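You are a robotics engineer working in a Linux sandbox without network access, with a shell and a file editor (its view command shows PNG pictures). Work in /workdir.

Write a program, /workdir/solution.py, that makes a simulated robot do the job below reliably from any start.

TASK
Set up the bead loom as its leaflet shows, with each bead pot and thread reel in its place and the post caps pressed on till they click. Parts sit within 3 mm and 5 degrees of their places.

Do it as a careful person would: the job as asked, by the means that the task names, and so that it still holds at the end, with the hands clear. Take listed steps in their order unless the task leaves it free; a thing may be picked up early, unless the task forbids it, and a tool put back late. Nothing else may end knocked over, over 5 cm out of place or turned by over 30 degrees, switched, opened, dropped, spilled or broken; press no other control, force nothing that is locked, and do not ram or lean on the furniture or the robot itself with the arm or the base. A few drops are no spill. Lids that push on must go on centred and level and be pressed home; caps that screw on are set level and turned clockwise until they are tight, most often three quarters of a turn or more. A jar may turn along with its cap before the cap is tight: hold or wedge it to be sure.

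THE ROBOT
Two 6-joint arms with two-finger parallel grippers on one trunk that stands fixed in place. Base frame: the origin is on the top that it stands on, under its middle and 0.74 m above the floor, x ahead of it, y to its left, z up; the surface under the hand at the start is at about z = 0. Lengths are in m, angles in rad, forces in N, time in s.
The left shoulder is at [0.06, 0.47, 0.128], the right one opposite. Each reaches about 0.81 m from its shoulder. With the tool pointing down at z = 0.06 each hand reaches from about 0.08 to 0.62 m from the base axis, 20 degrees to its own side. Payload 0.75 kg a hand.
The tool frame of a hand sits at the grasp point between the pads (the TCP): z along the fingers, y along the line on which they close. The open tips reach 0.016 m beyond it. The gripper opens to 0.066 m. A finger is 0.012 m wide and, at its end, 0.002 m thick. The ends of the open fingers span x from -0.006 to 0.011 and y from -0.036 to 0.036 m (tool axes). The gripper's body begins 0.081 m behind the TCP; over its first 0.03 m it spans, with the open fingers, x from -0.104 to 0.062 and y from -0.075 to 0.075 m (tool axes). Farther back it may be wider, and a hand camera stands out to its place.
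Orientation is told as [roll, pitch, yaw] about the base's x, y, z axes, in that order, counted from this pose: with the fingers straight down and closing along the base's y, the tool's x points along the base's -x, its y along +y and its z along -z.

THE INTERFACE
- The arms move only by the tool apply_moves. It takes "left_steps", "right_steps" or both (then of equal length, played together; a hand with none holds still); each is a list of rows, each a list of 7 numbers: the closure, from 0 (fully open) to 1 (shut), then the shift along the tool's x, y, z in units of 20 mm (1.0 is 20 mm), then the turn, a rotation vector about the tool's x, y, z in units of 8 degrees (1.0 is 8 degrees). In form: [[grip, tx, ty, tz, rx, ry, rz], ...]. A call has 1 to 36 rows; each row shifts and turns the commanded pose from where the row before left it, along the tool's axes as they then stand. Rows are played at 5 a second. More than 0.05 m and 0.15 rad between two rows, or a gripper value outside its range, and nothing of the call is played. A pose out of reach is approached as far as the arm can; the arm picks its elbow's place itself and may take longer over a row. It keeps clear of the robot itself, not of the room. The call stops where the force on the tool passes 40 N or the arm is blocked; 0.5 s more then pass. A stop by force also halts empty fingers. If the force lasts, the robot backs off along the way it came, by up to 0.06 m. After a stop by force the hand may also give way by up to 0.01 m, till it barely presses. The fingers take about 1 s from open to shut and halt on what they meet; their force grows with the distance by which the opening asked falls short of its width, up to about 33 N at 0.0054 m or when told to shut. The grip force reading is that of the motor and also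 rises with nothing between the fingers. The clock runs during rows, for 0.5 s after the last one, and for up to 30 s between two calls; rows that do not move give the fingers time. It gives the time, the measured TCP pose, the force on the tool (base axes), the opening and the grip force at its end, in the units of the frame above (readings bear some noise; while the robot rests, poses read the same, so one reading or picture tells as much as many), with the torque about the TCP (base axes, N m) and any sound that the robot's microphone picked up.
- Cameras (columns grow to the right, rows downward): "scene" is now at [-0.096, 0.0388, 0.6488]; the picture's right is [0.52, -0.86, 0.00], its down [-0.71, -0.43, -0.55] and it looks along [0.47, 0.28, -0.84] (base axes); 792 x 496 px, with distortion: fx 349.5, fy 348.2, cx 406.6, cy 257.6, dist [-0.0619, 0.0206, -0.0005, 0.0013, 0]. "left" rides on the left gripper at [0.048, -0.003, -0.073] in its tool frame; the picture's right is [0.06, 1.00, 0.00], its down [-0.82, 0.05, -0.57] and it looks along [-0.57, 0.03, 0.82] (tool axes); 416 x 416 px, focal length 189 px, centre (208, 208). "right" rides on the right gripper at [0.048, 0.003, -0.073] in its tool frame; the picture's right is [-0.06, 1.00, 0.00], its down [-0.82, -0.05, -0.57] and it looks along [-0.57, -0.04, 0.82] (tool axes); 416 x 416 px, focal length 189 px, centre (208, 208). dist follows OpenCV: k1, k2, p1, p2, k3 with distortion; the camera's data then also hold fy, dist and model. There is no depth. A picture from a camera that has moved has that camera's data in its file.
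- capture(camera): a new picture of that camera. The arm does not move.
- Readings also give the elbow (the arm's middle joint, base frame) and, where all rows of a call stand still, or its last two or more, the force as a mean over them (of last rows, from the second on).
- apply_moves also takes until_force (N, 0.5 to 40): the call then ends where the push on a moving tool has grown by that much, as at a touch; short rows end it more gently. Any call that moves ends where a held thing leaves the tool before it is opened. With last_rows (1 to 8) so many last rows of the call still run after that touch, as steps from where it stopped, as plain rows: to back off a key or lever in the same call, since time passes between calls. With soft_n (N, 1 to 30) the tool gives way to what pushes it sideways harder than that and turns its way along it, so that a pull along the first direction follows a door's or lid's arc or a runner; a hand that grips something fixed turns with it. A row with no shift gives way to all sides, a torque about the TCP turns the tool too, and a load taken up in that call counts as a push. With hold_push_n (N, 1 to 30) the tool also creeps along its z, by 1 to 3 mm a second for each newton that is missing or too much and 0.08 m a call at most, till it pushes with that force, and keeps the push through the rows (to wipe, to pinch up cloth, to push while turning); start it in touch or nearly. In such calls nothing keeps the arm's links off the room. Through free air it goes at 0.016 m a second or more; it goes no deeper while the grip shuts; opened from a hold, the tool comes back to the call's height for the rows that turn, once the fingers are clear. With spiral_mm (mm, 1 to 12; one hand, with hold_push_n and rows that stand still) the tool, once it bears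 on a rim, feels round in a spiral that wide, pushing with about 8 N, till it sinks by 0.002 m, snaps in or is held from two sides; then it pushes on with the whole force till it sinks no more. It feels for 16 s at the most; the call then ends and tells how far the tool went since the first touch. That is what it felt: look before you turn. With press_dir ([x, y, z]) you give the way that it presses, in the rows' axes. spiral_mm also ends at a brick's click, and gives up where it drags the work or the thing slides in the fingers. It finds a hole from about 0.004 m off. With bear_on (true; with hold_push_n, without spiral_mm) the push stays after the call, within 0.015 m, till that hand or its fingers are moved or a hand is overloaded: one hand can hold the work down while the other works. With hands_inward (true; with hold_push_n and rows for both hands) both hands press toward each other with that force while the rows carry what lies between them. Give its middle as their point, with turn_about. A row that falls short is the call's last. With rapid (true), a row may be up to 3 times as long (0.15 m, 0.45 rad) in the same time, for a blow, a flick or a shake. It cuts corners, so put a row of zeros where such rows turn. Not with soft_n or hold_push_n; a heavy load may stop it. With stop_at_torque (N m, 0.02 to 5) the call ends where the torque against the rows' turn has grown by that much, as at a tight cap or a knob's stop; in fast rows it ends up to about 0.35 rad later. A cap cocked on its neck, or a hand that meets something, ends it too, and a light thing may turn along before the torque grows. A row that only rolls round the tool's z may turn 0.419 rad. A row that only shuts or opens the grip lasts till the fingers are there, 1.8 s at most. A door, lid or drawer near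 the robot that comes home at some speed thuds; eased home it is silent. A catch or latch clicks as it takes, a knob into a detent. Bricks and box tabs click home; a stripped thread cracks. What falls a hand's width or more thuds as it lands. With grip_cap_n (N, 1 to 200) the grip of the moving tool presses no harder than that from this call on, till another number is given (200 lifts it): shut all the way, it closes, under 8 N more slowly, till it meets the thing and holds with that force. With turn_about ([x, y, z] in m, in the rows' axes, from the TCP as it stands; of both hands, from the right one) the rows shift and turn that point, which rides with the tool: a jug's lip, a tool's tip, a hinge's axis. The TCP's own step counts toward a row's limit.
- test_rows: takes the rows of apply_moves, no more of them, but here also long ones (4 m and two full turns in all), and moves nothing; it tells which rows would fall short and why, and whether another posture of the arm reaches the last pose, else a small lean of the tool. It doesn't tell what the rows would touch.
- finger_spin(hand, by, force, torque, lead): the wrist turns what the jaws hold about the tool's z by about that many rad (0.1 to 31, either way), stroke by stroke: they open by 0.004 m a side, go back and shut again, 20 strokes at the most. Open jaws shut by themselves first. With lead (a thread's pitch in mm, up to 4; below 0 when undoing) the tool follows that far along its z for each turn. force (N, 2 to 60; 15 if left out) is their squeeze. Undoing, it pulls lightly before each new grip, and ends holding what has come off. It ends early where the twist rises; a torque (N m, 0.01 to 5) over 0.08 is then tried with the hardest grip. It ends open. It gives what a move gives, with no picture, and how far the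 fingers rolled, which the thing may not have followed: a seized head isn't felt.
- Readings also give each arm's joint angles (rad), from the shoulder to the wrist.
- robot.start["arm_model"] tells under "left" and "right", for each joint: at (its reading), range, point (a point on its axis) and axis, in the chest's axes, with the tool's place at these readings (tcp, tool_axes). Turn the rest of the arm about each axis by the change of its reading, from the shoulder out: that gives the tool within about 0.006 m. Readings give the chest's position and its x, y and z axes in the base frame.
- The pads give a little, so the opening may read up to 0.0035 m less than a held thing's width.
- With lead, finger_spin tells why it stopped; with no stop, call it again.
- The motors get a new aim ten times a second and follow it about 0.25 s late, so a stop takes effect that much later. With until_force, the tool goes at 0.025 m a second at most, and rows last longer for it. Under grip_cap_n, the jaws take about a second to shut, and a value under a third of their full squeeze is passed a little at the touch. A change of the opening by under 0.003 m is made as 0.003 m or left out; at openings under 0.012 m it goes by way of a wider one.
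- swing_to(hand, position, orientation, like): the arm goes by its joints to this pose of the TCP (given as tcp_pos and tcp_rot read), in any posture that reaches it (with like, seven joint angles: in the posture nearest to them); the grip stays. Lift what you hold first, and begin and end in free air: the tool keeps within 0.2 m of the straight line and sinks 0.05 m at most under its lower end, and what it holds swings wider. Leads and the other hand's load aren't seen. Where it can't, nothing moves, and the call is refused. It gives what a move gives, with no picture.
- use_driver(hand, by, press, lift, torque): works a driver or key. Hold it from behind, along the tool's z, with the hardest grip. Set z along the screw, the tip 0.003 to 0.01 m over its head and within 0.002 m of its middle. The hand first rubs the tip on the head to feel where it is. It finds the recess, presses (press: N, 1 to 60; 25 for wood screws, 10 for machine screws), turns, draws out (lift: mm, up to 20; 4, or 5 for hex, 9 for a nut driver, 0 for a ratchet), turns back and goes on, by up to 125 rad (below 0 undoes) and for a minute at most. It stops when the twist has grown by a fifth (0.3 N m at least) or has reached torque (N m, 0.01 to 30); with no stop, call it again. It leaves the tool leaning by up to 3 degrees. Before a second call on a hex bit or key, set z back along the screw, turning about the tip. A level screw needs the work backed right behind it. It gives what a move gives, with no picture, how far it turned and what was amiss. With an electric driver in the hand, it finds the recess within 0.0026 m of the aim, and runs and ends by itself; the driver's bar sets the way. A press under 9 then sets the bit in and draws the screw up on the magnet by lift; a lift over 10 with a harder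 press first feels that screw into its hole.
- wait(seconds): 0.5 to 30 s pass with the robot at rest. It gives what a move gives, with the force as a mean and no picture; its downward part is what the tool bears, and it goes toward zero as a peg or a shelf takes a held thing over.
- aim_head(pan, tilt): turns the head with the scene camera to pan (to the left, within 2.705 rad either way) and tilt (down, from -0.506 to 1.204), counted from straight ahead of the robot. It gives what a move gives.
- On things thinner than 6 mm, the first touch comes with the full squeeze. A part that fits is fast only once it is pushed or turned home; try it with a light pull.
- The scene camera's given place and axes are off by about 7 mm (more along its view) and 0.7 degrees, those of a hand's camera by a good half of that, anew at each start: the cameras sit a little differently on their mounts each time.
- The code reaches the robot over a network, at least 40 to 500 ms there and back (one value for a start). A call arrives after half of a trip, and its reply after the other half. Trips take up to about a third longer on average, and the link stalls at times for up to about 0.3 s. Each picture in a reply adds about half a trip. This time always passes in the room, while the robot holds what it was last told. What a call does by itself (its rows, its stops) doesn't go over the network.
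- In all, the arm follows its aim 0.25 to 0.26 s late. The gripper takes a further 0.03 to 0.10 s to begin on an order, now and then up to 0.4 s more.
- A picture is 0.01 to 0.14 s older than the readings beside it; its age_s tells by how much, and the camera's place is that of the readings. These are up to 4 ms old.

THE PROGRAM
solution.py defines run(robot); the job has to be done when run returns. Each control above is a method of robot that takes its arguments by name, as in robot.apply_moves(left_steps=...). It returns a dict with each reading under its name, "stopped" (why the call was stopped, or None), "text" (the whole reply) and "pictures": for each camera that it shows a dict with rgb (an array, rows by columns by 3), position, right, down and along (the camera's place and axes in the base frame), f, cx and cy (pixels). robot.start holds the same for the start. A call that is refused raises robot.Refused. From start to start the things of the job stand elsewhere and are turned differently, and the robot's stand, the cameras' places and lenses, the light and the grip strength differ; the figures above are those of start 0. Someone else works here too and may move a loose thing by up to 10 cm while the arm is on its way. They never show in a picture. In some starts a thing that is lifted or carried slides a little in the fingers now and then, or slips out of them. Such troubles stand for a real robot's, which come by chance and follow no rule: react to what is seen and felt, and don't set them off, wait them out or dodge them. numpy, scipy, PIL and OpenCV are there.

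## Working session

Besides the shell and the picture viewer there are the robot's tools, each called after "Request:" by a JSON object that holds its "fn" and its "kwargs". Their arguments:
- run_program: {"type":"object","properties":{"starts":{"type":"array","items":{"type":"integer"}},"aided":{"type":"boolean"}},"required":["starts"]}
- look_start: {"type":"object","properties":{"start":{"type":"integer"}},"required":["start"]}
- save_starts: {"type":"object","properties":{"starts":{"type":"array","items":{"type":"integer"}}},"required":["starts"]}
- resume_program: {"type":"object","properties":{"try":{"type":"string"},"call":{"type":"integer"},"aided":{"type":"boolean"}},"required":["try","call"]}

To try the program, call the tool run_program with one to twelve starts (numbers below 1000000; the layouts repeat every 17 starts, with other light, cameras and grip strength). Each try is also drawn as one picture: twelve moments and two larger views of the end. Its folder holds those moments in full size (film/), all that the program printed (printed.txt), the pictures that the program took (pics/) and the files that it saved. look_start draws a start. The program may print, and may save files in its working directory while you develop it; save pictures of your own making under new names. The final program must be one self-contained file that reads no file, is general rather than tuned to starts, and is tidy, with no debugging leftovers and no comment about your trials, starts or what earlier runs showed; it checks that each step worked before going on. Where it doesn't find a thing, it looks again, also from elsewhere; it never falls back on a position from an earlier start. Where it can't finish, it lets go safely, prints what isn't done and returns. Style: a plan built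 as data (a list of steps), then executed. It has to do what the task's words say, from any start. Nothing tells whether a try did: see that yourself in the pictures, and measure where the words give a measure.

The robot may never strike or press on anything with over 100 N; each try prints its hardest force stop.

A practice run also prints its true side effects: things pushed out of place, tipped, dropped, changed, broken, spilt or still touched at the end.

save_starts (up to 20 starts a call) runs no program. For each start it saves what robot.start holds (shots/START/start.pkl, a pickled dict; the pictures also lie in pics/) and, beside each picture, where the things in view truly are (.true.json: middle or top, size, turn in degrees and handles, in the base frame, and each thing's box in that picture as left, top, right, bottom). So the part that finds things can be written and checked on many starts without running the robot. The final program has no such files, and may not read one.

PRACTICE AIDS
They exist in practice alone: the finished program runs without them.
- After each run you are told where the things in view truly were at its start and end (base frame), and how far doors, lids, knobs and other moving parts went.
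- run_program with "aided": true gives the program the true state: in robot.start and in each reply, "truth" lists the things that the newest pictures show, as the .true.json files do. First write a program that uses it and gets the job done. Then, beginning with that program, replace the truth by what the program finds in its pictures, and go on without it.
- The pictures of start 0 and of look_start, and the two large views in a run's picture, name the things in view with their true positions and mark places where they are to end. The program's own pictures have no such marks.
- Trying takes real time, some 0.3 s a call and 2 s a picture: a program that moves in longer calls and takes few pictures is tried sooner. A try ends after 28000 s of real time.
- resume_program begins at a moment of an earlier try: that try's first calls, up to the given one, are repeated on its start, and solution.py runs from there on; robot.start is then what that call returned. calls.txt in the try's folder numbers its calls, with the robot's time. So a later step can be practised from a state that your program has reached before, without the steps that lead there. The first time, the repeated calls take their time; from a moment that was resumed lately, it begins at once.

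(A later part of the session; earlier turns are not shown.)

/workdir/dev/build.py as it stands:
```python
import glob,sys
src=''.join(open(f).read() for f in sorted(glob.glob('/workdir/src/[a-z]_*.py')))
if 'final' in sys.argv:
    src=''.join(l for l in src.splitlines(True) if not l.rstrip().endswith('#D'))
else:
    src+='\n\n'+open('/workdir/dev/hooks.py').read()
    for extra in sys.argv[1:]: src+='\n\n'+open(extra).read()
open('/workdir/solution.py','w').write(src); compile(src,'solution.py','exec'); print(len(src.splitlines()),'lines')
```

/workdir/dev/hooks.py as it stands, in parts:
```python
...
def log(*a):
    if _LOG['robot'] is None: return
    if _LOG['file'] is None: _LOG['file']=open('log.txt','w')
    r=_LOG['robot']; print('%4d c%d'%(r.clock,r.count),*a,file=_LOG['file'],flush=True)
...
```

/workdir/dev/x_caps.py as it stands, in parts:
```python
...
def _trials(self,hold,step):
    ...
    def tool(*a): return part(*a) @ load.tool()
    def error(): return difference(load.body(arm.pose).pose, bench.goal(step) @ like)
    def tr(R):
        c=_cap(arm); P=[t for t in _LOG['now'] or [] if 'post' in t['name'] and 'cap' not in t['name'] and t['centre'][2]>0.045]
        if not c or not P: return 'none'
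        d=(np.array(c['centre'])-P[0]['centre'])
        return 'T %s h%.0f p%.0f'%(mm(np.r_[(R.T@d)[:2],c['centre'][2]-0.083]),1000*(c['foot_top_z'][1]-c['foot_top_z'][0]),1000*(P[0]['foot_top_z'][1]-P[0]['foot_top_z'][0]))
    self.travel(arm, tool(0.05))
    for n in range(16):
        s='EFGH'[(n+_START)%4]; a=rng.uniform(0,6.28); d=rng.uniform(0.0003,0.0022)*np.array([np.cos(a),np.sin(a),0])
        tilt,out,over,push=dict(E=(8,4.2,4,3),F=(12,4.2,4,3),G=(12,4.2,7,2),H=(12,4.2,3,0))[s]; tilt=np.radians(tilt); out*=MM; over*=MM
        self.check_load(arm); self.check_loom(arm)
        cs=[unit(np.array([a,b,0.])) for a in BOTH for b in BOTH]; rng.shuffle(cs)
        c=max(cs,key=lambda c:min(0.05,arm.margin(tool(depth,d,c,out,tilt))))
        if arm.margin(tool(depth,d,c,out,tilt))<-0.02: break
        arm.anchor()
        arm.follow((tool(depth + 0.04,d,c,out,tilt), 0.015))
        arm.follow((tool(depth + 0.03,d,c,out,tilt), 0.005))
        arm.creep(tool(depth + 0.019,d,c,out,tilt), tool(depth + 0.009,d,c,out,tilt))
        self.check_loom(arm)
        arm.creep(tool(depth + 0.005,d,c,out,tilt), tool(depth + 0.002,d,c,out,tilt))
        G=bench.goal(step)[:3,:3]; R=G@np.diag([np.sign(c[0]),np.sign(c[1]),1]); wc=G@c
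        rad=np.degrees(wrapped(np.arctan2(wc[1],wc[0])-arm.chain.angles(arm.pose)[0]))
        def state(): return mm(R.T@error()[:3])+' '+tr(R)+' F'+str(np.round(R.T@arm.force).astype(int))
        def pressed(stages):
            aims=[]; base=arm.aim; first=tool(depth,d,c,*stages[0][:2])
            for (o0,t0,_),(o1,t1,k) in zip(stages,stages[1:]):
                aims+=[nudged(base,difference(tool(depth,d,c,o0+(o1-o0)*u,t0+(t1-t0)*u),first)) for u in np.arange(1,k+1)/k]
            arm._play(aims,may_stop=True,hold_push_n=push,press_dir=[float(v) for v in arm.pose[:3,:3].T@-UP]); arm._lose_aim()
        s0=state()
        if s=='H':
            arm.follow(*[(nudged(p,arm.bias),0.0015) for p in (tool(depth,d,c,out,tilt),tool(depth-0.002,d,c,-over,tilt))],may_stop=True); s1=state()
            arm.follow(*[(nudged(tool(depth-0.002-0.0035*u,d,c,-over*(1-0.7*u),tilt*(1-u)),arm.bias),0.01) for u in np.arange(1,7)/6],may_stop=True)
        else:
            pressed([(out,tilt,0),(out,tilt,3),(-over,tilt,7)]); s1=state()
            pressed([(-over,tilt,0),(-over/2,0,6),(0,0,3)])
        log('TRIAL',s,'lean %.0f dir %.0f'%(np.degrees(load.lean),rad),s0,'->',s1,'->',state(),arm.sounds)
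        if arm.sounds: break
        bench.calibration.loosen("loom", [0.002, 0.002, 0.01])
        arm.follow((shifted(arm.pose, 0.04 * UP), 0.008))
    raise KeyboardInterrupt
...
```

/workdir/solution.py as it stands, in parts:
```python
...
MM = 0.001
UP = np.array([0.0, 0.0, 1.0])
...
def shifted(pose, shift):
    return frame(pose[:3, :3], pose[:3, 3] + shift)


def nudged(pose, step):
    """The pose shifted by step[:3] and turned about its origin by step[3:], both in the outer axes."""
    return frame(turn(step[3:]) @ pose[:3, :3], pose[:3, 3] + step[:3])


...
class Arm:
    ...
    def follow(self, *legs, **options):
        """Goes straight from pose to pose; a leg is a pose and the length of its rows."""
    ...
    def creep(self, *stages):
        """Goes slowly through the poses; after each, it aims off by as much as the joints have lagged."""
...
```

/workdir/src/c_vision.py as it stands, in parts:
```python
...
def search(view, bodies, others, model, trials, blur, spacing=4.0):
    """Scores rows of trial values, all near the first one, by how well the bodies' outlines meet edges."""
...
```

Request:
{"fn": "run_program", "kwargs": {"starts": [3,4,9,10,12,13,15], "aided": true}}

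```text
start 3: the program ran to its end; ended at 336 s after 244 calls; force stops 0; side effects: loom cap0 is still touched; picture: runs/016_start3/film.png
truly, at the start (base frame, m): loom base middle [0.263, 0.211, 0.024], turned -92.0 degrees; slotted post middle [0.282, 0.492, 0.032], turned 41.0 degrees; slotted post middle [0.37, 0.466, 0.032], turned 2.0 degrees; slotted post middle [0.493, 0.5, 0.032], turned 103.0 degrees; slotted post middle [0.113, 0.201, 0.032], turned 131.0 degrees; warp roller middle [0.387, 0.269, 0.012], turned -3.0 degrees; warp comb middle [0.105, 0.297, 0.03], turned 159.0 degrees; warp roller middle [0.374, 0.077, 0.012], turned -6.0 degrees; warp comb middle [0.441, 0.32, 0.03], turned 11.0 degrees; red bead pot middle [0.211, -0.041, 0.014], turned 34.0 degrees; white bead pot middle [0.375, -0.062, 0.014], turned -3.0 degrees; blue bead pot middle [0.432, -0.076, 0.014], turned 87.0 degrees; black thread reel middle [0.43, 0.131, 0.019], turned -133.0 degrees; yellow thread reel middle [0.374, 0.395, 0.019], turned -70.0 degrees; post cap middle [0.44, 0.06, 0.008], turned 15.0 degrees; post cap middle [0.13, -0.055, 0.008], turned -84.0 degrees
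truly, at the end (base frame, m): loom base middle [0.263, 0.211, 0.024], turned -92.0 degrees; slotted post middle [0.282, 0.492, 0.032], turned 41.0 degrees; slotted post middle [0.303, 0.064, 0.051], turned -92.0 degrees; slotted post middle [0.493, 0.5, 0.032], turned 103.0 degrees; slotted post middle [0.113, 0.201, 0.032], turned 131.0 degrees; warp roller middle [0.387, 0.269, 0.012], turned -3.0 degrees; warp comb middle [0.105, 0.297, 0.03], turned 159.0 degrees; warp roller middle [0.374, 0.077, 0.012], turned -6.0 degrees; warp comb middle [0.441, 0.32, 0.03], turned 11.0 degrees; red bead pot middle [0.211, -0.041, 0.014], turned 34.0 degrees; white bead pot middle [0.375, -0.062, 0.014], turned -3.0 degrees; blue bead pot middle [0.432, -0.076, 0.014], turned 87.0 degrees; black thread reel middle [0.43, 0.131, 0.019], turned -133.0 degrees; yellow thread reel middle [0.374, 0.395, 0.019], turned -70.0 degrees; post cap middle [0.306, 0.064, 0.14], turned -92.0 degrees; post cap middle [0.13, -0.055, 0.008], turned -84.0 degrees

start 4: the program ran to its end; ended at 451 s after 267 calls; force stops 0; side effects: loom cap1 is still touched; picture: runs/016_start4/film.png
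truly, at the start (base frame, m): loom base middle [0.258, 0.096, 0.024], turned -87.0 degrees; slotted post middle [0.456, 0.057, 0.032], turned -163.0 degrees; slotted post middle [0.081, 0.136, 0.032], turned -5.0 degrees; slotted post middle [0.413, 0.161, 0.032], turned -74.0 degrees; slotted post middle [0.149, 0.292, 0.032], turned -169.0 degrees; warp roller middle [0.431, 0.398, 0.012], turned -6.0 degrees; warp comb middle [0.05, 0.263, 0.03], turned 4.0 degrees; warp roller middle [0.553, -0.226, 0.012], turned 163.0 degrees; warp comb middle [0.322, 0.37, 0.03], turned 163.0 degrees; red bead pot middle [0.207, -0.241, 0.014], turned -92.0 degrees; white bead pot middle [0.288, -0.148, 0.014], turned 93.0 degrees; blue bead pot middle [0.385, 0.037, 0.014], turned -90.0 degrees; black thread reel middle [0.435, -0.047, 0.019], turned -3.0 degrees; yellow thread reel middle [0.441, 0.213, 0.019], turned 31.0 degrees; post cap middle [0.436, -0.132, 0.008], turned 87.0 degrees; post cap middle [0.107, -0.248, 0.008], turned -48.0 degrees
truly, at the end (base frame, m): loom base middle [0.258, 0.096, 0.024], turned -87.0 degrees; slotted post middle [0.456, 0.057, 0.032], turned -163.0 degrees; slotted post middle [0.081, 0.136, 0.032], turned -5.0 degrees; slotted post middle [0.204, 0.237, 0.051], turned -87.0 degrees; slotted post middle [0.149, 0.292, 0.032], turned -169.0 degrees; warp roller middle [0.431, 0.398, 0.012], turned -6.0 degrees; warp comb middle [0.05, 0.263, 0.03], turned 4.0 degrees; warp roller middle [0.553, -0.226, 0.012], turned 163.0 degrees; warp comb middle [0.322, 0.37, 0.03], turned 163.0 degrees; red bead pot middle [0.207, -0.241, 0.014], turned -92.0 degrees; white bead pot middle [0.288, -0.148, 0.014], turned 93.0 degrees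; blue bead pot middle [0.385, 0.037, 0.014], turned -90.0 degrees; black thread reel middle [0.435, -0.047, 0.019], turned -3.0 degrees; yellow thread reel middle [0.441, 0.213, 0.019], turned 31.0 degrees; post cap middle [0.436, -0.132, 0.008], turned 87.0 degrees; post cap middle [0.201, 0.231, 0.127], turned 93.0 degrees

start 9: the program ran to its end; ended at 354 s after 244 calls; force stops 0; side effects: loom cap0 is still touched; picture: runs/016_start9/film.png
truly, at the start (base frame, m): loom base middle [0.286, 0.142, 0.024], turned -92.0 degrees; slotted post middle [0.073, 0.16, 0.032], turned -41.0 degrees; slotted post middle [0.136, 0.061, 0.032], turned -28.0 degrees; slotted post middle [0.324, 0.417, 0.032], turned -147.0 degrees; slotted post middle [0.186, 0.434, 0.032], turned 89.0 degrees; warp roller middle [0.394, 0.229, 0.012], turned 5.0 degrees; warp comb middle [0.431, 0.37, 0.03], turned -152.0 degrees; warp roller middle [0.392, 0.025, 0.012], turned 3.0 degrees; warp comb middle [0.382, 0.508, 0.03], turned -148.0 degrees; red bead pot middle [0.34, -0.1, 0.014], turned -58.0 degrees; white bead pot middle [0.371, -0.176, 0.014], turned 100.0 degrees; blue bead pot middle [0.459, -0.1, 0.014], turned -5.0 degrees; black thread reel middle [0.451, 0.016, 0.019], turned -62.0 degrees; yellow thread reel middle [0.456, 0.152, 0.019], turned -20.0 degrees; post cap middle [0.159, 0.179, 0.008], turned 63.0 degrees; post cap middle [0.049, -0.092, 0.008], turned 168.0 degrees
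truly, at the end (base frame, m): loom base middle [0.286, 0.142, 0.024], turned -92.0 degrees; slotted post middle [0.073, 0.16, 0.032], turned -41.0 degrees; slotted post middle [0.136, 0.061, 0.032], turned -28.0 degrees; slotted post middle [0.336, 0.285, 0.051], turned -90.0 degrees; slotted post middle [0.186, 0.434, 0.032], turned 89.0 degrees; warp roller middle [0.394, 0.229, 0.012], turned 5.0 degrees; warp comb middle [0.431, 0.37, 0.03], turned -152.0 degrees; warp roller middle [0.392, 0.025, 0.012], turned 3.0 degrees; warp comb middle [0.382, 0.508, 0.03], turned -148.0 degrees; red bead pot middle [0.34, -0.1, 0.014], turned -58.0 degrees; white bead pot middle [0.371, -0.176, 0.014], turned 100.0 degrees; blue bead pot middle [0.459, -0.1, 0.014], turned -5.0 degrees; black thread reel middle [0.451, 0.016, 0.019], turned -62.0 degrees; yellow thread reel middle [0.456, 0.152, 0.019], turned -20.0 degrees; post cap middle [0.337, 0.285, 0.13], turned 89.0 degrees; post cap middle [0.049, -0.092, 0.008], turned 168.0 degrees

start 10: the program ran to its end; ended at 336 s after 245 calls; force stops 0; side effects: loom cap0 is still touched; picture: runs/016_start10/film.png
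truly, at the start (base frame, m): loom base middle [0.267, 0.113, 0.024], turned -90.0 degrees; slotted post middle [0.305, 0.389, 0.032], turned -150.0 degrees; slotted post middle [0.096, 0.303, 0.032], turned -122.0 degrees; slotted post middle [0.407, 0.376, 0.032], turned 120.0 degrees; slotted post middle [0.225, 0.366, 0.032], turned -3.0 degrees; warp roller middle [0.409, 0.243, 0.012], turned 32.0 degrees; warp comb middle [0.294, 0.501, 0.03], turned 91.0 degrees; warp roller middle [0.389, 0.08, 0.012], turned -2.0 degrees; warp comb middle [0.468, 0.489, 0.03], turned 68.0 degrees; red bead pot middle [0.486, -0.173, 0.014], turned -139.0 degrees; white bead pot middle [0.278, -0.126, 0.014], turned -28.0 degrees; blue bead pot middle [0.071, -0.12, 0.014], turned -165.0 degrees; black thread reel middle [0.422, -0.099, 0.019], turned -76.0 degrees; yellow thread reel middle [0.142, 0.169, 0.019], turned -153.0 degrees; post cap middle [0.455, 0.056, 0.008], turned 1.0 degrees; post cap middle [0.219, -0.204, 0.008], turned -149.0 degrees
truly, at the end (base frame, m): loom base middle [0.267, 0.113, 0.024], turned -90.0 degrees; slotted post middle [0.305, 0.389, 0.032], turned -150.0 degrees; slotted post middle [0.096, 0.303, 0.032], turned -122.0 degrees; slotted post middle [0.222, -0.033, 0.051], turned 91.0 degrees; slotted post middle [0.225, 0.366, 0.032], turned -3.0 degrees; warp roller middle [0.409, 0.243, 0.012], turned 32.0 degrees; warp comb middle [0.294, 0.501, 0.03], turned 91.0 degrees; warp roller middle [0.389, 0.08, 0.012], turned -2.0 degrees; warp comb middle [0.468, 0.489, 0.03], turned 68.0 degrees; red bead pot middle [0.486, -0.173, 0.014], turned -139.0 degrees; white bead pot middle [0.278, -0.126, 0.014], turned -28.0 degrees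; blue bead pot middle [0.071, -0.12, 0.014], turned -165.0 degrees; black thread reel middle [0.422, -0.099, 0.019], turned -76.0 degrees; yellow thread reel middle [0.142, 0.169, 0.019], turned -153.0 degrees; post cap middle [0.226, -0.033, 0.118], turned -90.0 degrees; post cap middle [0.219, -0.204, 0.008], turned -149.0 degrees

start 12: the program ran to its end; ended at 401 s after 245 calls; force stops 0; side effects: loom cap1 is still touched; picture: runs/016_start12/film.png
truly, at the start (base frame, m): loom base middle [0.27, 0.13, 0.024], turned -90.0 degrees; slotted post middle [0.308, 0.424, 0.032], turned 71.0 degrees; slotted post middle [0.147, 0.344, 0.032], turned 86.0 degrees; slotted post middle [0.351, 0.364, 0.032], turned -133.0 degrees; slotted post middle [0.366, 0.53, 0.032], turned -6.0 degrees; warp roller middle [0.44, 0.171, 0.012], turned 3.0 degrees; warp comb middle [0.213, 0.484, 0.03], turned 30.0 degrees; warp roller middle [0.411, -0.001, 0.012], turned -4.0 degrees; warp comb middle [0.42, 0.418, 0.03], turned 95.0 degrees; red bead pot middle [0.49, -0.207, 0.014], turned -108.0 degrees; white bead pot middle [0.098, -0.02, 0.014], turned 93.0 degrees; blue bead pot middle [0.26, -0.129, 0.014], turned -69.0 degrees; black thread reel middle [0.412, 0.293, 0.019], turned 112.0 degrees; yellow thread reel middle [0.414, 0.361, 0.019], turned 89.0 degrees; post cap middle [0.138, -0.094, 0.008], turned -70.0 degrees; post cap middle [0.148, 0.116, 0.008], turned -3.0 degrees
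truly, at the end (base frame, m): loom base middle [0.27, 0.13, 0.024], turned -90.0 degrees; slotted post middle [0.308, 0.424, 0.032], turned 71.0 degrees; slotted post middle [0.147, 0.344, 0.032], turned 86.0 degrees; slotted post middle [0.351, 0.364, 0.032], turned -133.0 degrees; slotted post middle [0.224, 0.275, 0.051], turned -90.0 degrees; warp roller middle [0.44, 0.171, 0.012], turned 3.0 degrees; warp comb middle [0.213, 0.484, 0.03], turned 30.0 degrees; warp roller middle [0.411, -0.001, 0.012], turned -4.0 degrees; warp comb middle [0.42, 0.418, 0.03], turned 95.0 degrees; red bead pot middle [0.49, -0.207, 0.014], turned -108.0 degrees; white bead pot middle [0.098, -0.02, 0.014], turned 93.0 degrees; blue bead pot middle [0.26, -0.129, 0.014], turned -69.0 degrees; black thread reel middle [0.412, 0.293, 0.019], turned 112.0 degrees; yellow thread reel middle [0.414, 0.361, 0.019], turned 89.0 degrees; post cap middle [0.138, -0.094, 0.008], turned -70.0 degrees; post cap middle [0.223, 0.272, 0.132], turned -89.0 degrees

start 13: the program ran to its end; ended at 330 s after 247 calls; force stops 0; side effects: loom cap0 is still touched; picture: runs/016_start13/film.png
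truly, at the start (base frame, m): loom base middle [0.279, 0.159, 0.024], turned -92.0 degrees; slotted post middle [0.476, 0.369, 0.032], turned 20.0 degrees; slotted post middle [0.026, 0.276, 0.032], turned -141.0 degrees; slotted post middle [0.06, 0.199, 0.032], turned -99.0 degrees; slotted post middle [0.314, 0.465, 0.032], turned 94.0 degrees; warp roller middle [0.425, 0.226, 0.012], turned -4.0 degrees; warp comb middle [0.252, 0.546, 0.03], turned -83.0 degrees; warp roller middle [0.385, 0.035, 0.012], turned 0.0 degrees; warp comb middle [0.434, 0.461, 0.03], turned -159.0 degrees; red bead pot middle [0.061, -0.111, 0.014], turned 28.0 degrees; white bead pot middle [0.263, -0.145, 0.014], turned 72.0 degrees; blue bead pot middle [0.344, -0.111, 0.014], turned 123.0 degrees; black thread reel middle [0.195, -0.048, 0.019], turned 27.0 degrees; yellow thread reel middle [0.43, 0.037, 0.019], turned 78.0 degrees; post cap middle [0.205, -0.108, 0.008], turned 4.0 degrees; post cap middle [0.416, -0.154, 0.008], turned -51.0 degrees
truly, at the end (base frame, m): loom base middle [0.279, 0.159, 0.024], turned -92.0 degrees; slotted post middle [0.476, 0.369, 0.032], turned 20.0 degrees; slotted post middle [0.026, 0.276, 0.032], turned -141.0 degrees; slotted post middle [0.06, 0.199, 0.032], turned -99.0 degrees; slotted post middle [0.33, 0.303, 0.051], turned 88.0 degrees; warp roller middle [0.425, 0.226, 0.012], turned -4.0 degrees; warp comb middle [0.252, 0.546, 0.03], turned -83.0 degrees; warp roller middle [0.385, 0.035, 0.012], turned 0.0 degrees; warp comb middle [0.434, 0.461, 0.03], turned -159.0 degrees; red bead pot middle [0.061, -0.111, 0.014], turned 28.0 degrees; white bead pot middle [0.263, -0.145, 0.014], turned 72.0 degrees; blue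 bead pot middle [0.344, -0.111, 0.014], turned 123.0 degrees; black thread reel middle [0.195, -0.048, 0.019], turned 27.0 degrees; yellow thread reel middle [0.43, 0.037, 0.019], turned 78.0 degrees; post cap middle [0.33, 0.304, 0.136], turned -92.0 degrees; post cap middle [0.416, -0.154, 0.008], turned -51.0 degrees

start 15: the program ran to its end; ended at 346 s after 246 calls; force stops 0; side effects: loom cap0 is still touched; picture: runs/016_start15/film.png
truly, at the start (base frame, m): loom base middle [0.27, 0.13, 0.024], turned -90.0 degrees; slotted post middle [0.47, 0.376, 0.032], turned -115.0 degrees; slotted post middle [0.07, 0.318, 0.032], turned 47.0 degrees; slotted post middle [0.134, 0.185, 0.032], turned 67.0 degrees; slotted post middle [0.127, 0.302, 0.032], turned 50.0 degrees; warp roller middle [0.448, 0.176, 0.012], turned -7.0 degrees; warp comb middle [0.368, 0.459, 0.03], turned 117.0 degrees; warp roller middle [0.367, -0.02, 0.012], turned 2.0 degrees; warp comb middle [0.248, 0.527, 0.03], turned -35.0 degrees; red bead pot middle [0.361, -0.157, 0.014], turned -81.0 degrees; white bead pot middle [0.471, -0.199, 0.014], turned -155.0 degrees; blue bead pot middle [0.43, -0.117, 0.014], turned 162.0 degrees; black thread reel middle [0.132, 0.008, 0.019], turned 56.0 degrees; yellow thread reel middle [0.425, 0.296, 0.019], turned 95.0 degrees; post cap middle [0.462, -0.033, 0.008], turned -97.0 degrees; post cap middle [0.239, -0.213, 0.008], turned -36.0 degrees
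truly, at the end (base frame, m): loom base middle [0.27, 0.13, 0.024], turned -90.0 degrees; slotted post middle [0.316, -0.015, 0.051], turned 88.0 degrees; slotted post middle [0.07, 0.318, 0.032], turned 47.0 degrees; slotted post middle [0.134, 0.185, 0.032], turned 67.0 degrees; slotted post middle [0.127, 0.302, 0.032], turned 50.0 degrees; warp roller middle [0.448, 0.176, 0.012], turned -7.0 degrees; warp comb middle [0.368, 0.459, 0.03], turned 117.0 degrees; warp roller middle [0.367, -0.02, 0.012], turned 2.0 degrees; warp comb middle [0.248, 0.527, 0.03], turned -35.0 degrees; red bead pot middle [0.361, -0.157, 0.014], turned -81.0 degrees; white bead pot middle [0.471, -0.199, 0.014], turned -155.0 degrees; black thread reel middle [0.132, 0.008, 0.019], turned 56.0 degrees; yellow thread reel middle [0.425, 0.296, 0.019], turned 95.0 degrees; post cap middle [0.311, -0.015, 0.127], turned -90.0 degrees; post cap middle [0.239, -0.213, 0.008], turned -36.0 degrees; post cap middle [0.183, -0.093, 0.008], turned -109.0 degrees
```

```bash
cd /workdir; cat > dev/t30.py <<'EOF'
import glob,re,sys,collections
R=collections.defaultdict(list); rows=[]
for f in sorted(glob.glob('/workdir/runs/%s*/log.txt'%sys.argv[1])):
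    for l in open(f):
        if 'TRIAL' in l:
            s=l.split('TRIAL')[1].split()[0]; last=l.split('->')[-1]
            m=re.search(r'T \[(\S+) (\S+) (\S+)\] h(\d+)',last)
            if not m: continue
            ok=float(m[3])<=4.5 and int(m[4])<=19
            R[s].append(ok); rows.append((s,f.split('start')[1].split('/')[0],ok,l.split('TRIAL')[1].strip().replace('.0 ',' ').replace('.0]',']')))
for s in sorted(R): print(s,sum(R[s]),len(R[s]))
for s,st,ok,l in sorted(rows,key=lambda r:r[0]):
    if len(sys.argv)>2 and s in sys.argv[2] and (len(sys.argv)<4 or not ok): print(st,'OK' if ok else '--',l)
EOF
python3 dev/t30.py 016 F
```

```text
E 0 28
F 2 28
G 4 28
H 5 28
10 -- F lean 12 dir -155 [4.6 6.1 11.7] T [6.1 5.9 11] h25 p64 F[1 0 2] -> [1.1 2.6 8.6] T [3 4 8] h25 p66 F[14  6  6] -> [1.1 2.7 8.3] T [2 3 8] h17 p65 F[-6 -3 17] []
10 OK F lean 12 dir 108 [4.8 4.2 9.9] T [4 4 10] h24 p64 F[-4  1  0] -> [1.8 0.5 7.8] T [3 0 8] h24 p64 F[ 9 -4 -1] -> [0.2 0.2 1.4] T [0 0 1] h17 p64 F[ 2 -1  8] []
10 -- F lean 12 dir 108 [2.9 4.6 7.9] T [2.9 5 8] h25 p64 F[-6  4  8] -> [0.9 3.3 8] T [3 4 8] h26 p65 F[ 9 -1  8] -> [0.5 2.8 8.5] T [1 3 8] h16 p64 F[ 9 -2  9] []
10 OK F lean 12 dir 108 [2.9 4.8 10.5] T [2.9 5 10] h25 p64 F[-8  4  2] -> [0.3 2.1 8.4] T [2 3 8] h25 p65 F[6 0 6] -> [-1.1 0.6 1.4] T [-1 1 1] h16 p64 F[-6  2 17] []
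12 -- F lean 12 dir 9 [3.4 3.8 9.3] T [3 4 9] h25 p64 F[1 1 2] -> [0.1 0.6 8] T [2 1 8] h24 p66 F[8 6 7] -> [-1.1 0.3 9] T [-0 1 9] h17 p66 F[4 3 6] []
12 -- F lean 12 dir 90 [6.1 4.4 10.8] T [6 4 10] h25 p64 F[-1  0  3] -> [3.1 2.1 8.2] T [4 2 8] h25 p65 F[4 2 5] -> [2.3 1.4 8.9] T [3 2 9] h17 p65 F[2 0 8] []
12 -- F lean 12 dir 90 [5 4.8 9.3] T [5 4 9] h23 p64 F[0 1 3] -> [1.9 2.6 8.3] T [2 3 8] h23 p65 F[2 5 7] -> [1.3 1.5 8.9] T [2 2 9] h17 p65 F[3 0 6] []
12 -- F lean 12 dir -168 [3.4 5.6 9.3] T [3 6 9] h24 p64 F[-2  0  3] -> [1.5 1 8.1] T [2 4 8] h24 p66 F[8 7 8] -> [-0.2 1.7 8.9] T [2 4 9] h16 p66 F[1 3 7] []
13 -- F lean 24 dir -19 [4.9 5.3 9.4] T [4.8 5.2 8] h25 p64 F[-2  0  3] -> [2.5 0.8 9.8] T [2.9 3.1 8] h26 p66 F[ 7 11  8] -> [0.3 0.6 10.6] T [0.9 2 9] h18 p66 F[1 4 4] []
13 -- F lean 24 dir 156 [4.6 5.3 10.5] T [4.8 5.2 10] h24 p64 F[0 0 3] -> [3.2 1.1 8.1] T [3.9 2.1 8] h24 p65 F[6 7 7] -> [1.9 1.9 8.6] T [2.9 3.1 8] h17 p65 F[3 6 6] []
13 -- F lean 24 dir 156 [3.8 6.3 9.4] T [2.8 6.1 9] h24 p64 F[-1 -2  3] -> [2.4 2.1 8.2] T [2.9 3.1 8] h24 p65 F[6 8 8] -> [-0.1 2.1 9.3] T [1.9 3.1 9] h17 p65 F[1 5 5] []
13 -- F lean 24 dir -104 [6.5 3.6 10] T [5.1 2.8 9] h26 p64 F[ 1 -1  3] -> [3.3 3 8.4] T [4.1 1.9 8] h26 p65 F[-1  9  6] -> [3.1 2.6 9.4] T [3.1 1.9 8] h17 p65 F[-1  4  7] []
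15 -- F lean -24 dir 169 [2.5 4.8 9.2] T [2 5 11] h24 p64 F[-1 -1  3] -> [-1.5 2.7 4.5] T [-1 3 7] h21 p66 F[10  7  5] -> [-4 -0.7 5.9] T [-3 1 8] h21 p67 F[1 2 7] []
15 -- F lean -24 dir 169 [3.4 7 9.5] T [2 7 11] h25 p64 F[0 0 3] -> [-1.2 3.8 6.2] T [-0 4 8] h24 p66 F[11  7  6] -> [-1.3 0.6 5.8] T [-1 2 8] h20 p66 F[1 1 8] []
15 -- F lean -24 dir 171 [3.7 4.9 9.9] T [3 4 12] h25 p64 F[-1 -1  3] -> [-0.4 0.7 6.1] T [1 2 8] h25 p66 F[7 6 6] -> [-3.3 0.3 7.2] T [-1 2 9] h17 p67 F[2 5 7] []
15 -- F lean -24 dir 172 [4.5 5.1 10.5] T [4 4 12] h25 p64 F[1 0 3] -> [-0.2 0.9 6.4] T [1 2 8] h25 p66 F[9 6 6] -> [-2.6 0.9 7.5] T [-1 1 9] h18 p67 F[2 5 6] []
3 -- F lean -12 dir -171 [3.5 4.6 9.7] T [2.9 4.1 10] h25 p64 F[-2 -1  3] -> [1.2 -0.2 7.9] T [2.9 2.1 8] h26 p66 F[12  8  8] -> [0.1 -0.2 8.7] T [2 1.1 9] h16 p66 F[5 2 7] []
3 -- F lean -12 dir -171 [5.5 5.2 9.4] T [5.9 4.2 10] h25 p64 F[-2 -1  3] -> [2.6 1.2 8] T [4.9 2.2 8] h24 p66 F[12  7  8] -> [1.8 0.6 8.6] T [2.9 2.1 9] h17 p65 F[ 4 -1  8] []
3 -- F lean -12 dir -77 [2.3 4.9 7.4] T [3.2 4.9 8] h24 p64 F[ 5 -3  5] -> [1.7 3.3 7.5] T [2.1 2.9 8] h24 p65 F[6 0 7] -> [0.6 1.9 8] T [1.1 2 8] h17 p65 F[ 6 -4  4] []
3 -- F lean -12 dir -171 [4.6 4.8 9.3] T [4.9 4.2 9] h24 p64 F[5 2 0] -> [1.3 -0.9 8.2] T [3 1.1 8] h24 p66 F[12  6  7] -> [0.5 -1 8.9] T [2 0.1 9] h17 p66 F[6 4 5] []
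4 -- F lean 12 dir 102 [3.2 3.3 10.2] T [1.8 3.1 10] h24 p64 F[-1 -1  4] -> [2.1 0.2 8.2] T [1.9 2.1 8] h24 p65 F[7 1 8] -> [1.6 0.5 8.7] T [0.9 1.1 8] h16 p65 F[ 3 -1  6] []
4 -- F lean 12 dir 101 [5.5 5.3 10.1] T [3.8 4.2 10] h24 p64 F[ 0 -1  3] -> [4.4 2 7.8] T [3.8 3.2 8] h24 p65 F[6 3 7] -> [3 2.2 8.6] T [2.8 3.2 8] h17 p65 F[6 0 5] []
4 -- F lean 12 dir 18 [5.3 5.7 10.5] T [6.3 5.6 10] h25 p64 F[1 0 3] -> [2.4 3 8.2] T [4.3 4.8 8] h26 p66 F[11  5  9] -> [1.3 2.3 8.9] T [4.2 2.8 9] h16 p66 F[4 3 6] []
4 -- F lean 12 dir -62 [1.5 2.7 9.2] T [2.8 3.2 9] h26 p64 F[ 3 -1  3] -> [-0.4 -1.6 7.7] T [0.9 1.1 8] h25 p66 F[ 9 -1  6] -> [-1.4 -1.2 7.8] T [0 0 8] h16 p65 F[ 8 -1  7] []
9 -- F lean 12 dir -15 [5.5 4.4 9.2] T [5.9 4.2 11] h25 p64 F[3 6 1] -> [1.9 -0.7 5.9] T [4 1.1 8] h25 p66 F[ 5 10  8] -> [0.9 -0.8 6.7] T [2 0.1 9] h16 p66 F[2 4 4] []
9 -- F lean 12 dir 160 [3.1 4.3 10.1] T [2.9 4.1 11] h25 p64 F[-1 -2  4] -> [1.4 -0.4 7.3] T [1.9 2.1 8] h24 p66 F[5 9 7] -> [-0.1 0.7 7.9] T [0.9 2 8] h17 p65 F[3 4 4] []
9 -- F lean 12 dir -99 [4.1 3.2 9.7] T [4.1 3.9 11] h25 p64 F[ 1 -1  4] -> [1.7 0.9 7.1] T [3.1 1.9 8] h25 p65 F[0 6 4] -> [1.8 1.3 7] T [3.1 1.9 8] h16 p64 F[1 4 5] []
9 -- F lean 12 dir -99 [4.8 2.8 9.9] T [5.1 2.8 11] h25 p64 F[ 0 -2  4] -> [0.8 0 5.8] T [3 -0.1 7] h25 p66 F[-3  7  3] -> [-1.3 -0.7 6.5] T [1 -1 8] h17 p66 F[-1  3  5] []
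```

```bash
cd /workdir; python3 - <<'EOF'
s=open('dev/x_caps.py').read()
s=s.replace("s='EFGH'","s='IJKL'")
s=s.replace("tilt,out,over,push=dict(E=(8,4.2,4,3),F=(12,4.2,4,3),G=(12,4.2,7,2),H=(12,4.2,3,0))[s]; tilt=np.radians(tilt); out*=MM; over*=MM",
 "tilt,out,over=dict(I=(14,4.2,3),J=(20,4.2,3),K=(26,4.2,3),L=(20,4.2,5.5))[s]; tilt=np.radians(tilt); out*=MM; over*=MM; half=0.0085*np.sin(tilt)")
s=s.replace("arm.creep(tool(depth + 0.019,d,c,out,tilt), tool(depth + 0.009,d,c,out,tilt))","arm.creep(tool(depth + 0.021,d,c,out,tilt), tool(depth + 0.012,d,c,out,tilt))")
s=s.replace("arm.creep(tool(depth + 0.005,d,c,out,tilt), tool(depth + 0.002,d,c,out,tilt))","arm.creep(tool(depth + half+0.004,d,c,out,tilt), tool(depth + half+0.0005,d,c,out,tilt))")
i=s.index("        if s=='H':"); j=s.index("        log('TRIAL'")
s=s[:i]+'''        arm.follow((nudged(tool(depth+half,d,c,-over,tilt),arm.bias),0.002),may_stop=True); s1=state()
        arm.follow(*[(nudged(tool(depth+half*(1-2*u)-0.001*u,d,c,-over,tilt*(1-u)),arm.bias),0.01) for u in np.arange(1,9)/8],may_stop=True); s1+=' -> '+state()
        arm.follow((nudged(tool(0.002,d,c,0,0),arm.bias),0.002),may_stop=True)
'''+s[j:]
s=s.replace("arm.follow((shifted(arm.pose, 0.04 * UP), 0.008))","arm.follow((shifted(arm.pose, 0.045 * UP), 0.008))")
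open('dev/x_caps.py','w').write(s)
EOF
python3 dev/build.py dev/x_caps.py; python3 -c "import ast;ast.parse(open('solution.py').read())"; python3 dev/t30.py 016 H | head -20
```

```text
2270 lines
E 0 28
F 2 28
G 4 28
H 5 28
10 -- H lean 12 dir 108 [3.3 3.5 9.3] T [3 3 9] h25 p64 F[-1  0  4] -> [-0.9 1.6 9.4] T [1 2 9] h26 p66 F[12 -5  2] -> [-1.9 -0.3 9.8] T [-0 1 9] h17 p66 F[14 -4  4] []
10 OK H lean 12 dir -155 [5.8 2.5 8.6] T [7 2.9 9] h25 p64 F[-2 -1  3] -> [-1 0.7 7.7] T [0 1 8] h25 p65 F[11  4 -2] -> [-1.6 -0.2 4.3] T [-1 0 4] h17 p65 F[13  5 -3] []
10 OK H lean 12 dir -155 [1.7 4 11.4] T [2 4 11] h25 p64 F[-2 -1  3] -> [-3.1 -0.5 8.1] T [-1 0 8] h25 p66 F[11  5 -2] -> [-3.8 -1.9 3.7] T [-2 -1 4] h17 p66 F[12  5 -2] []
10 -- H lean 12 dir -155 [5 4.9 10.3] T [6 3.9 10] h25 p64 F[-1  0  3] -> [-3 3.5 10.3] T [0 4 10] h25 p67 F[13  4  2] -> [-3 0.9 10.4] T [0 2 10] h16 p67 F[14  4  4] []
12 -- H lean 12 dir 91 [3.6 3.3 10.4] T [3 3 10] h26 p64 F[-1  1  4] -> [1.3 0.7 7.5] T [2 1 8] h25 p65 F[ 4  3 18] -> [-0.6 1.5 8.1] T [0 2 8] h17 p64 F[10 -5 14] []
12 -- H lean 12 dir -167 [2.9 5.5 10.4] T [2 6 10] h24 p64 F[-1  0  3] -> [-0.9 -0.6 8.2] T [-0 2 8] h24 p66 F[10  6  9] -> [-4.2 -3.4 7.8] T [-2 -0 8] h19 p67 F[ 7  3 11] []
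12 -- H lean 12 dir 9 [3.2 3.6 9.2] T [3 3 9] h26 p64 F[1 1 3] -> [1.7 -0.1 8.5] T [3 1 8] h25 p66 F[9 5 4] -> [2 0.5 8.3] T [2 1 8] h16 p64 F[ 6  5 10] []
12 -- H lean 12 dir -71 [4.4 6 9.9] T [5 6 10] h26 p64 F[1 0 4] -> [2.2 1.3 7.9] T [3 3 8] h25 p65 F[ 8  0 10] -> [1.7 1.8 8.1] T [2 3 8] h16 p65 F[ 5  0 13] []
13 -- H lean 24 dir 156 [4.4 1.3 10.9] T [4 1.1 10] h24 p64 F[-1 -1  4] -> [-0.9 -2.6 8.9] T [2 -0.9 8] h24 p67 F[ 7 11  6] -> [-4.8 -3.8 8] T [-0.9 -3 8] h19 p68 F[ 3  7 10] []
13 -- H lean 24 dir 63 [4.2 4.7 9.6] T [4.2 4.9 9] h26 p64 F[-1  0  2] -> [2.9 3.4 8.3] T [3.1 3.9 8] h25 p65 F[0 8 4] -> [2.3 3.4 8.5] T [3.1 3.9 8] h16 p64 F[0 8 9] []
13 -- H lean 24 dir 156 [3.9 2.7 11] T [2.9 2.1 10] h24 p64 F[ 0 -1  3] -> [-0.1 -3.2 9.2] T [1 0 9] h25 p67 F[5 8 7] -> [-3.1 -5.4 10] T [-0.9 -2 9] h17 p68 F[ 5  7 13] []
13 -- H lean 24 dir -104 [4.2 5.8 9.9] T [3.2 5.9 9] h26 p64 F[ 1 -1  4] -> [2.8 2.5 8.3] T [3.1 2.9 8] h25 p65 F[-1  8 10] -> [2.4 1 8.5] T [3.1 1.9 8] h17 p65 F[-3 10 13] []
15 -- H lean -24 dir 169 [5.7 5 9.9] T [4 5 12] h25 p64 F[-1 -1  4] -> [-0.9 -0.4 8.3] T [-0 1 10] h26 p66 F[6 5 0] -> [-1.2 -0.1 4] T [-1 -0 6] h16 p65 F[7 5 0] []
15 -- H lean -24 dir -9 [4.8 6 9.2] T [2 7 16] h28 p64 F[1 0 2] -> [0.2 4.4 7.3] T [-2 6 14] h28 p65 F[11  9  4] -> [0.2 3.9 4.8] T [-3 5 10] h20 p65 F[8 7 4] []
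15 OK H lean -24 dir 75 [3.9 4.5 9.9] T [3 4 13] h27 p64 F[ 1 -1  3] -> [-0.6 0.9 4.5] T [0 1 9] h27 p66 F[ 6 -2  2] -> [0.1 -0.3 -0] T [0 0 3] h19 p65 F[ 7 -5  0] []
15 OK H lean -24 dir 172 [4.8 3.3 9.5] T [4 3 11] h25 p64 F[1 0 1] -> [-2.3 -1 7.4] T [-1 -1 9] h26 p67 F[6 5 0] -> [-2.1 -1.3 2.4] T [-1 -1 4] h17 p66 F[ 6  6 -2] []
```

Request:
{"fn": "run_program", "kwargs": {"starts": [3,9,10,12,13,15], "aided": true}}

```text
start 3: the program ran to its end; ended at 332 s after 249 calls; force stops 0; side effects: loom cap0 is still touched; picture: runs/017_start3/film.png
truly, at the start (base frame, m): loom base middle [0.263, 0.211, 0.024], turned -92.0 degrees; slotted post middle [0.282, 0.492, 0.032], turned 41.0 degrees; slotted post middle [0.37, 0.466, 0.032], turned 2.0 degrees; slotted post middle [0.493, 0.5, 0.032], turned 103.0 degrees; slotted post middle [0.113, 0.201, 0.032], turned 131.0 degrees; warp roller middle [0.387, 0.269, 0.012], turned -3.0 degrees; warp comb middle [0.105, 0.297, 0.03], turned 159.0 degrees; warp roller middle [0.374, 0.077, 0.012], turned -6.0 degrees; warp comb middle [0.441, 0.32, 0.03], turned 11.0 degrees; red bead pot middle [0.211, -0.041, 0.014], turned 34.0 degrees; white bead pot middle [0.375, -0.062, 0.014], turned -3.0 degrees; blue bead pot middle [0.432, -0.076, 0.014], turned 87.0 degrees; black thread reel middle [0.43, 0.131, 0.019], turned -133.0 degrees; yellow thread reel middle [0.374, 0.395, 0.019], turned -70.0 degrees; post cap middle [0.44, 0.06, 0.008], turned 15.0 degrees; post cap middle [0.13, -0.055, 0.008], turned -84.0 degrees
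truly, at the end (base frame, m): loom base middle [0.263, 0.211, 0.024], turned -92.0 degrees; slotted post middle [0.282, 0.492, 0.032], turned 41.0 degrees; slotted post middle [0.304, 0.065, 0.051], turned -92.0 degrees; slotted post middle [0.493, 0.5, 0.032], turned 103.0 degrees; slotted post middle [0.113, 0.201, 0.032], turned 131.0 degrees; warp roller middle [0.387, 0.269, 0.012], turned -3.0 degrees; warp comb middle [0.105, 0.297, 0.03], turned 159.0 degrees; warp roller middle [0.374, 0.077, 0.012], turned -6.0 degrees; warp comb middle [0.441, 0.32, 0.03], turned 11.0 degrees; red bead pot middle [0.211, -0.041, 0.014], turned 34.0 degrees; white bead pot middle [0.375, -0.062, 0.014], turned -3.0 degrees; blue bead pot middle [0.432, -0.076, 0.014], turned 87.0 degrees; black thread reel middle [0.43, 0.131, 0.019], turned -133.0 degrees; yellow thread reel middle [0.374, 0.395, 0.019], turned -70.0 degrees; post cap middle [0.306, 0.062, 0.131], turned -92.0 degrees; post cap middle [0.13, -0.055, 0.008], turned -84.0 degrees

start 9: the program ran to its end; ended at 346 s after 249 calls; force stops 0; side effects: loom cap0 is still touched; picture: runs/017_start9/film.png
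truly, at the start (base frame, m): loom base middle [0.286, 0.142, 0.024], turned -92.0 degrees; slotted post middle [0.073, 0.16, 0.032], turned -41.0 degrees; slotted post middle [0.136, 0.061, 0.032], turned -28.0 degrees; slotted post middle [0.324, 0.417, 0.032], turned -147.0 degrees; slotted post middle [0.186, 0.434, 0.032], turned 89.0 degrees; warp roller middle [0.394, 0.229, 0.012], turned 5.0 degrees; warp comb middle [0.431, 0.37, 0.03], turned -152.0 degrees; warp roller middle [0.392, 0.025, 0.012], turned 3.0 degrees; warp comb middle [0.382, 0.508, 0.03], turned -148.0 degrees; red bead pot middle [0.34, -0.1, 0.014], turned -58.0 degrees; white bead pot middle [0.371, -0.176, 0.014], turned 100.0 degrees; blue bead pot middle [0.459, -0.1, 0.014], turned -5.0 degrees; black thread reel middle [0.451, 0.016, 0.019], turned -62.0 degrees; yellow thread reel middle [0.456, 0.152, 0.019], turned -20.0 degrees; post cap middle [0.159, 0.179, 0.008], turned 63.0 degrees; post cap middle [0.049, -0.092, 0.008], turned 168.0 degrees
truly, at the end (base frame, m): loom base middle [0.286, 0.141, 0.024], turned -92.0 degrees; slotted post middle [0.073, 0.16, 0.032], turned -41.0 degrees; slotted post middle [0.136, 0.061, 0.032], turned -28.0 degrees; slotted post middle [0.336, 0.285, 0.051], turned -92.0 degrees; slotted post middle [0.186, 0.434, 0.032], turned 89.0 degrees; warp roller middle [0.394, 0.229, 0.012], turned 5.0 degrees; warp comb middle [0.431, 0.37, 0.03], turned -152.0 degrees; warp roller middle [0.392, 0.025, 0.012], turned 3.0 degrees; warp comb middle [0.382, 0.508, 0.03], turned -148.0 degrees; red bead pot middle [0.34, -0.1, 0.014], turned -58.0 degrees; white bead pot middle [0.371, -0.176, 0.014], turned 100.0 degrees; blue bead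 pot middle [0.459, -0.1, 0.014], turned -5.0 degrees; black thread reel middle [0.451, 0.016, 0.019], turned -62.0 degrees; yellow thread reel middle [0.456, 0.152, 0.019], turned -20.0 degrees; post cap middle [0.34, 0.284, 0.13], turned 88.0 degrees; post cap middle [0.049, -0.092, 0.008], turned 168.0 degrees

start 10: the program ran to its end; ended at 330 s after 250 calls; force stops 0; side effects: loom cap0 is still touched; picture: runs/017_start10/film.png
truly, at the start (base frame, m): loom base middle [0.267, 0.113, 0.024], turned -90.0 degrees; slotted post middle [0.305, 0.389, 0.032], turned -150.0 degrees; slotted post middle [0.096, 0.303, 0.032], turned -122.0 degrees; slotted post middle [0.407, 0.376, 0.032], turned 120.0 degrees; slotted post middle [0.225, 0.366, 0.032], turned -3.0 degrees; warp roller middle [0.409, 0.243, 0.012], turned 32.0 degrees; warp comb middle [0.294, 0.501, 0.03], turned 91.0 degrees; warp roller middle [0.389, 0.08, 0.012], turned -2.0 degrees; warp comb middle [0.468, 0.489, 0.03], turned 68.0 degrees; red bead pot middle [0.486, -0.173, 0.014], turned -139.0 degrees; white bead pot middle [0.278, -0.126, 0.014], turned -28.0 degrees; blue bead pot middle [0.071, -0.12, 0.014], turned -165.0 degrees; black thread reel middle [0.422, -0.099, 0.019], turned -76.0 degrees; yellow thread reel middle [0.142, 0.169, 0.019], turned -153.0 degrees; post cap middle [0.455, 0.056, 0.008], turned 1.0 degrees; post cap middle [0.219, -0.204, 0.008], turned -149.0 degrees
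truly, at the end (base frame, m): loom base middle [0.267, 0.113, 0.024], turned -90.0 degrees; slotted post middle [0.096, 0.303, 0.032], turned -122.0 degrees; slotted post middle [0.222, -0.033, 0.051], turned 91.0 degrees; slotted post middle [0.225, 0.366, 0.032], turned -3.0 degrees; warp roller middle [0.409, 0.243, 0.012], turned 32.0 degrees; warp comb middle [0.294, 0.501, 0.03], turned 91.0 degrees; warp roller middle [0.389, 0.08, 0.012], turned -2.0 degrees; warp comb middle [0.468, 0.489, 0.03], turned 68.0 degrees; red bead pot middle [0.486, -0.173, 0.014], turned -139.0 degrees; white bead pot middle [0.278, -0.126, 0.014], turned -28.0 degrees; blue bead pot middle [0.071, -0.12, 0.014], turned -165.0 degrees; black thread reel middle [0.422, -0.099, 0.019], turned -76.0 degrees; yellow thread reel middle [0.142, 0.169, 0.019], turned -153.0 degrees; post cap middle [0.224, -0.035, 0.137], turned -90.0 degrees; post cap middle [0.219, -0.204, 0.008], turned -149.0 degrees; post cap middle [0.445, -0.014, 0.008], turned -121.0 degrees

start 12: the program ran to its end; ended at 393 s after 249 calls; force stops 0; side effects: loom cap1 is still touched; picture: runs/017_start12/film.png
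truly, at the start (base frame, m): loom base middle [0.27, 0.13, 0.024], turned -90.0 degrees; slotted post middle [0.308, 0.424, 0.032], turned 71.0 degrees; slotted post middle [0.147, 0.344, 0.032], turned 86.0 degrees; slotted post middle [0.351, 0.364, 0.032], turned -133.0 degrees; slotted post middle [0.366, 0.53, 0.032], turned -6.0 degrees; warp roller middle [0.44, 0.171, 0.012], turned 3.0 degrees; warp comb middle [0.213, 0.484, 0.03], turned 30.0 degrees; warp roller middle [0.411, -0.001, 0.012], turned -4.0 degrees; warp comb middle [0.42, 0.418, 0.03], turned 95.0 degrees; red bead pot middle [0.49, -0.207, 0.014], turned -108.0 degrees; white bead pot middle [0.098, -0.02, 0.014], turned 93.0 degrees; blue bead pot middle [0.26, -0.129, 0.014], turned -69.0 degrees; black thread reel middle [0.412, 0.293, 0.019], turned 112.0 degrees; yellow thread reel middle [0.414, 0.361, 0.019], turned 89.0 degrees; post cap middle [0.138, -0.094, 0.008], turned -70.0 degrees; post cap middle [0.148, 0.116, 0.008], turned -3.0 degrees
truly, at the end (base frame, m): loom base middle [0.27, 0.13, 0.024], turned -90.0 degrees; slotted post middle [0.308, 0.424, 0.032], turned 71.0 degrees; slotted post middle [0.147, 0.344, 0.032], turned 86.0 degrees; slotted post middle [0.351, 0.364, 0.032], turned -133.0 degrees; slotted post middle [0.224, 0.275, 0.051], turned -90.0 degrees; warp roller middle [0.44, 0.171, 0.012], turned 3.0 degrees; warp comb middle [0.213, 0.484, 0.03], turned 30.0 degrees; warp roller middle [0.411, -0.001, 0.012], turned -4.0 degrees; warp comb middle [0.42, 0.418, 0.03], turned 95.0 degrees; red bead pot middle [0.49, -0.207, 0.014], turned -108.0 degrees; white bead pot middle [0.098, -0.02, 0.014], turned 93.0 degrees; blue bead pot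 middle [0.26, -0.129, 0.014], turned -69.0 degrees; black thread reel middle [0.412, 0.293, 0.019], turned 112.0 degrees; yellow thread reel middle [0.414, 0.361, 0.019], turned 89.0 degrees; post cap middle [0.138, -0.094, 0.008], turned -70.0 degrees; post cap middle [0.227, 0.274, 0.13], turned -90.0 degrees

start 13: the program ran to its end; ended at 321 s after 252 calls; force stops 0; side effects: loom cap0 is still touched; picture: runs/017_start13/film.png
truly, at the start (base frame, m): loom base middle [0.279, 0.159, 0.024], turned -92.0 degrees; slotted post middle [0.476, 0.369, 0.032], turned 20.0 degrees; slotted post middle [0.026, 0.276, 0.032], turned -141.0 degrees; slotted post middle [0.06, 0.199, 0.032], turned -99.0 degrees; slotted post middle [0.314, 0.465, 0.032], turned 94.0 degrees; warp roller middle [0.425, 0.226, 0.012], turned -4.0 degrees; warp comb middle [0.252, 0.546, 0.03], turned -83.0 degrees; warp roller middle [0.385, 0.035, 0.012], turned 0.0 degrees; warp comb middle [0.434, 0.461, 0.03], turned -159.0 degrees; red bead pot middle [0.061, -0.111, 0.014], turned 28.0 degrees; white bead pot middle [0.263, -0.145, 0.014], turned 72.0 degrees; blue bead pot middle [0.344, -0.111, 0.014], turned 123.0 degrees; black thread reel middle [0.195, -0.048, 0.019], turned 27.0 degrees; yellow thread reel middle [0.43, 0.037, 0.019], turned 78.0 degrees; post cap middle [0.205, -0.108, 0.008], turned 4.0 degrees; post cap middle [0.416, -0.154, 0.008], turned -51.0 degrees
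truly, at the end (base frame, m): loom base middle [0.279, 0.159, 0.024], turned -92.0 degrees; slotted post middle [0.476, 0.369, 0.032], turned 20.0 degrees; slotted post middle [0.026, 0.276, 0.032], turned -141.0 degrees; slotted post middle [0.06, 0.199, 0.032], turned -99.0 degrees; slotted post middle [0.33, 0.303, 0.051], turned 88.0 degrees; warp roller middle [0.425, 0.226, 0.012], turned -4.0 degrees; warp comb middle [0.252, 0.546, 0.03], turned -83.0 degrees; warp roller middle [0.385, 0.035, 0.012], turned 0.0 degrees; warp comb middle [0.434, 0.461, 0.03], turned -159.0 degrees; red bead pot middle [0.061, -0.111, 0.014], turned 28.0 degrees; white bead pot middle [0.263, -0.145, 0.014], turned 72.0 degrees; blue bead pot middle [0.344, -0.111, 0.014], turned 123.0 degrees; black thread reel middle [0.195, -0.048, 0.019], turned 27.0 degrees; yellow thread reel middle [0.43, 0.037, 0.019], turned 78.0 degrees; post cap middle [0.331, 0.303, 0.13], turned -92.0 degrees; post cap middle [0.416, -0.154, 0.008], turned -51.0 degrees

start 15: the program ran to its end; ended at 350 s after 254 calls; force stops 0; side effects: loom cap0 is still touched; picture: runs/017_start15/film.png
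truly, at the start (base frame, m): loom base middle [0.27, 0.13, 0.024], turned -90.0 degrees; slotted post middle [0.47, 0.376, 0.032], turned -115.0 degrees; slotted post middle [0.07, 0.318, 0.032], turned 47.0 degrees; slotted post middle [0.134, 0.185, 0.032], turned 67.0 degrees; slotted post middle [0.127, 0.302, 0.032], turned 50.0 degrees; warp roller middle [0.448, 0.176, 0.012], turned -7.0 degrees; warp comb middle [0.368, 0.459, 0.03], turned 117.0 degrees; warp roller middle [0.367, -0.02, 0.012], turned 2.0 degrees; warp comb middle [0.248, 0.527, 0.03], turned -35.0 degrees; red bead pot middle [0.361, -0.157, 0.014], turned -81.0 degrees; white bead pot middle [0.471, -0.199, 0.014], turned -155.0 degrees; blue bead pot middle [0.43, -0.117, 0.014], turned 162.0 degrees; black thread reel middle [0.132, 0.008, 0.019], turned 56.0 degrees; yellow thread reel middle [0.425, 0.296, 0.019], turned 95.0 degrees; post cap middle [0.462, -0.033, 0.008], turned -97.0 degrees; post cap middle [0.239, -0.213, 0.008], turned -36.0 degrees
truly, at the end (base frame, m): loom base middle [0.27, 0.13, 0.024], turned -90.0 degrees; slotted post middle [0.316, -0.015, 0.051], turned 90.0 degrees; slotted post middle [0.07, 0.318, 0.032], turned 47.0 degrees; slotted post middle [0.134, 0.185, 0.032], turned 67.0 degrees; slotted post middle [0.127, 0.302, 0.032], turned 50.0 degrees; warp roller middle [0.448, 0.176, 0.012], turned -7.0 degrees; warp comb middle [0.368, 0.459, 0.03], turned 117.0 degrees; warp roller middle [0.367, -0.02, 0.012], turned 2.0 degrees; warp comb middle [0.248, 0.527, 0.03], turned -35.0 degrees; red bead pot middle [0.361, -0.157, 0.014], turned -81.0 degrees; white bead pot middle [0.471, -0.199, 0.014], turned -155.0 degrees; blue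 bead pot middle [0.43, -0.117, 0.014], turned 162.0 degrees; black thread reel middle [0.132, 0.008, 0.019], turned 56.0 degrees; yellow thread reel middle [0.425, 0.296, 0.019], turned 95.0 degrees; post cap middle [0.315, -0.016, 0.131], turned -90.0 degrees; post cap middle [0.239, -0.213, 0.008], turned -36.0 degrees
```

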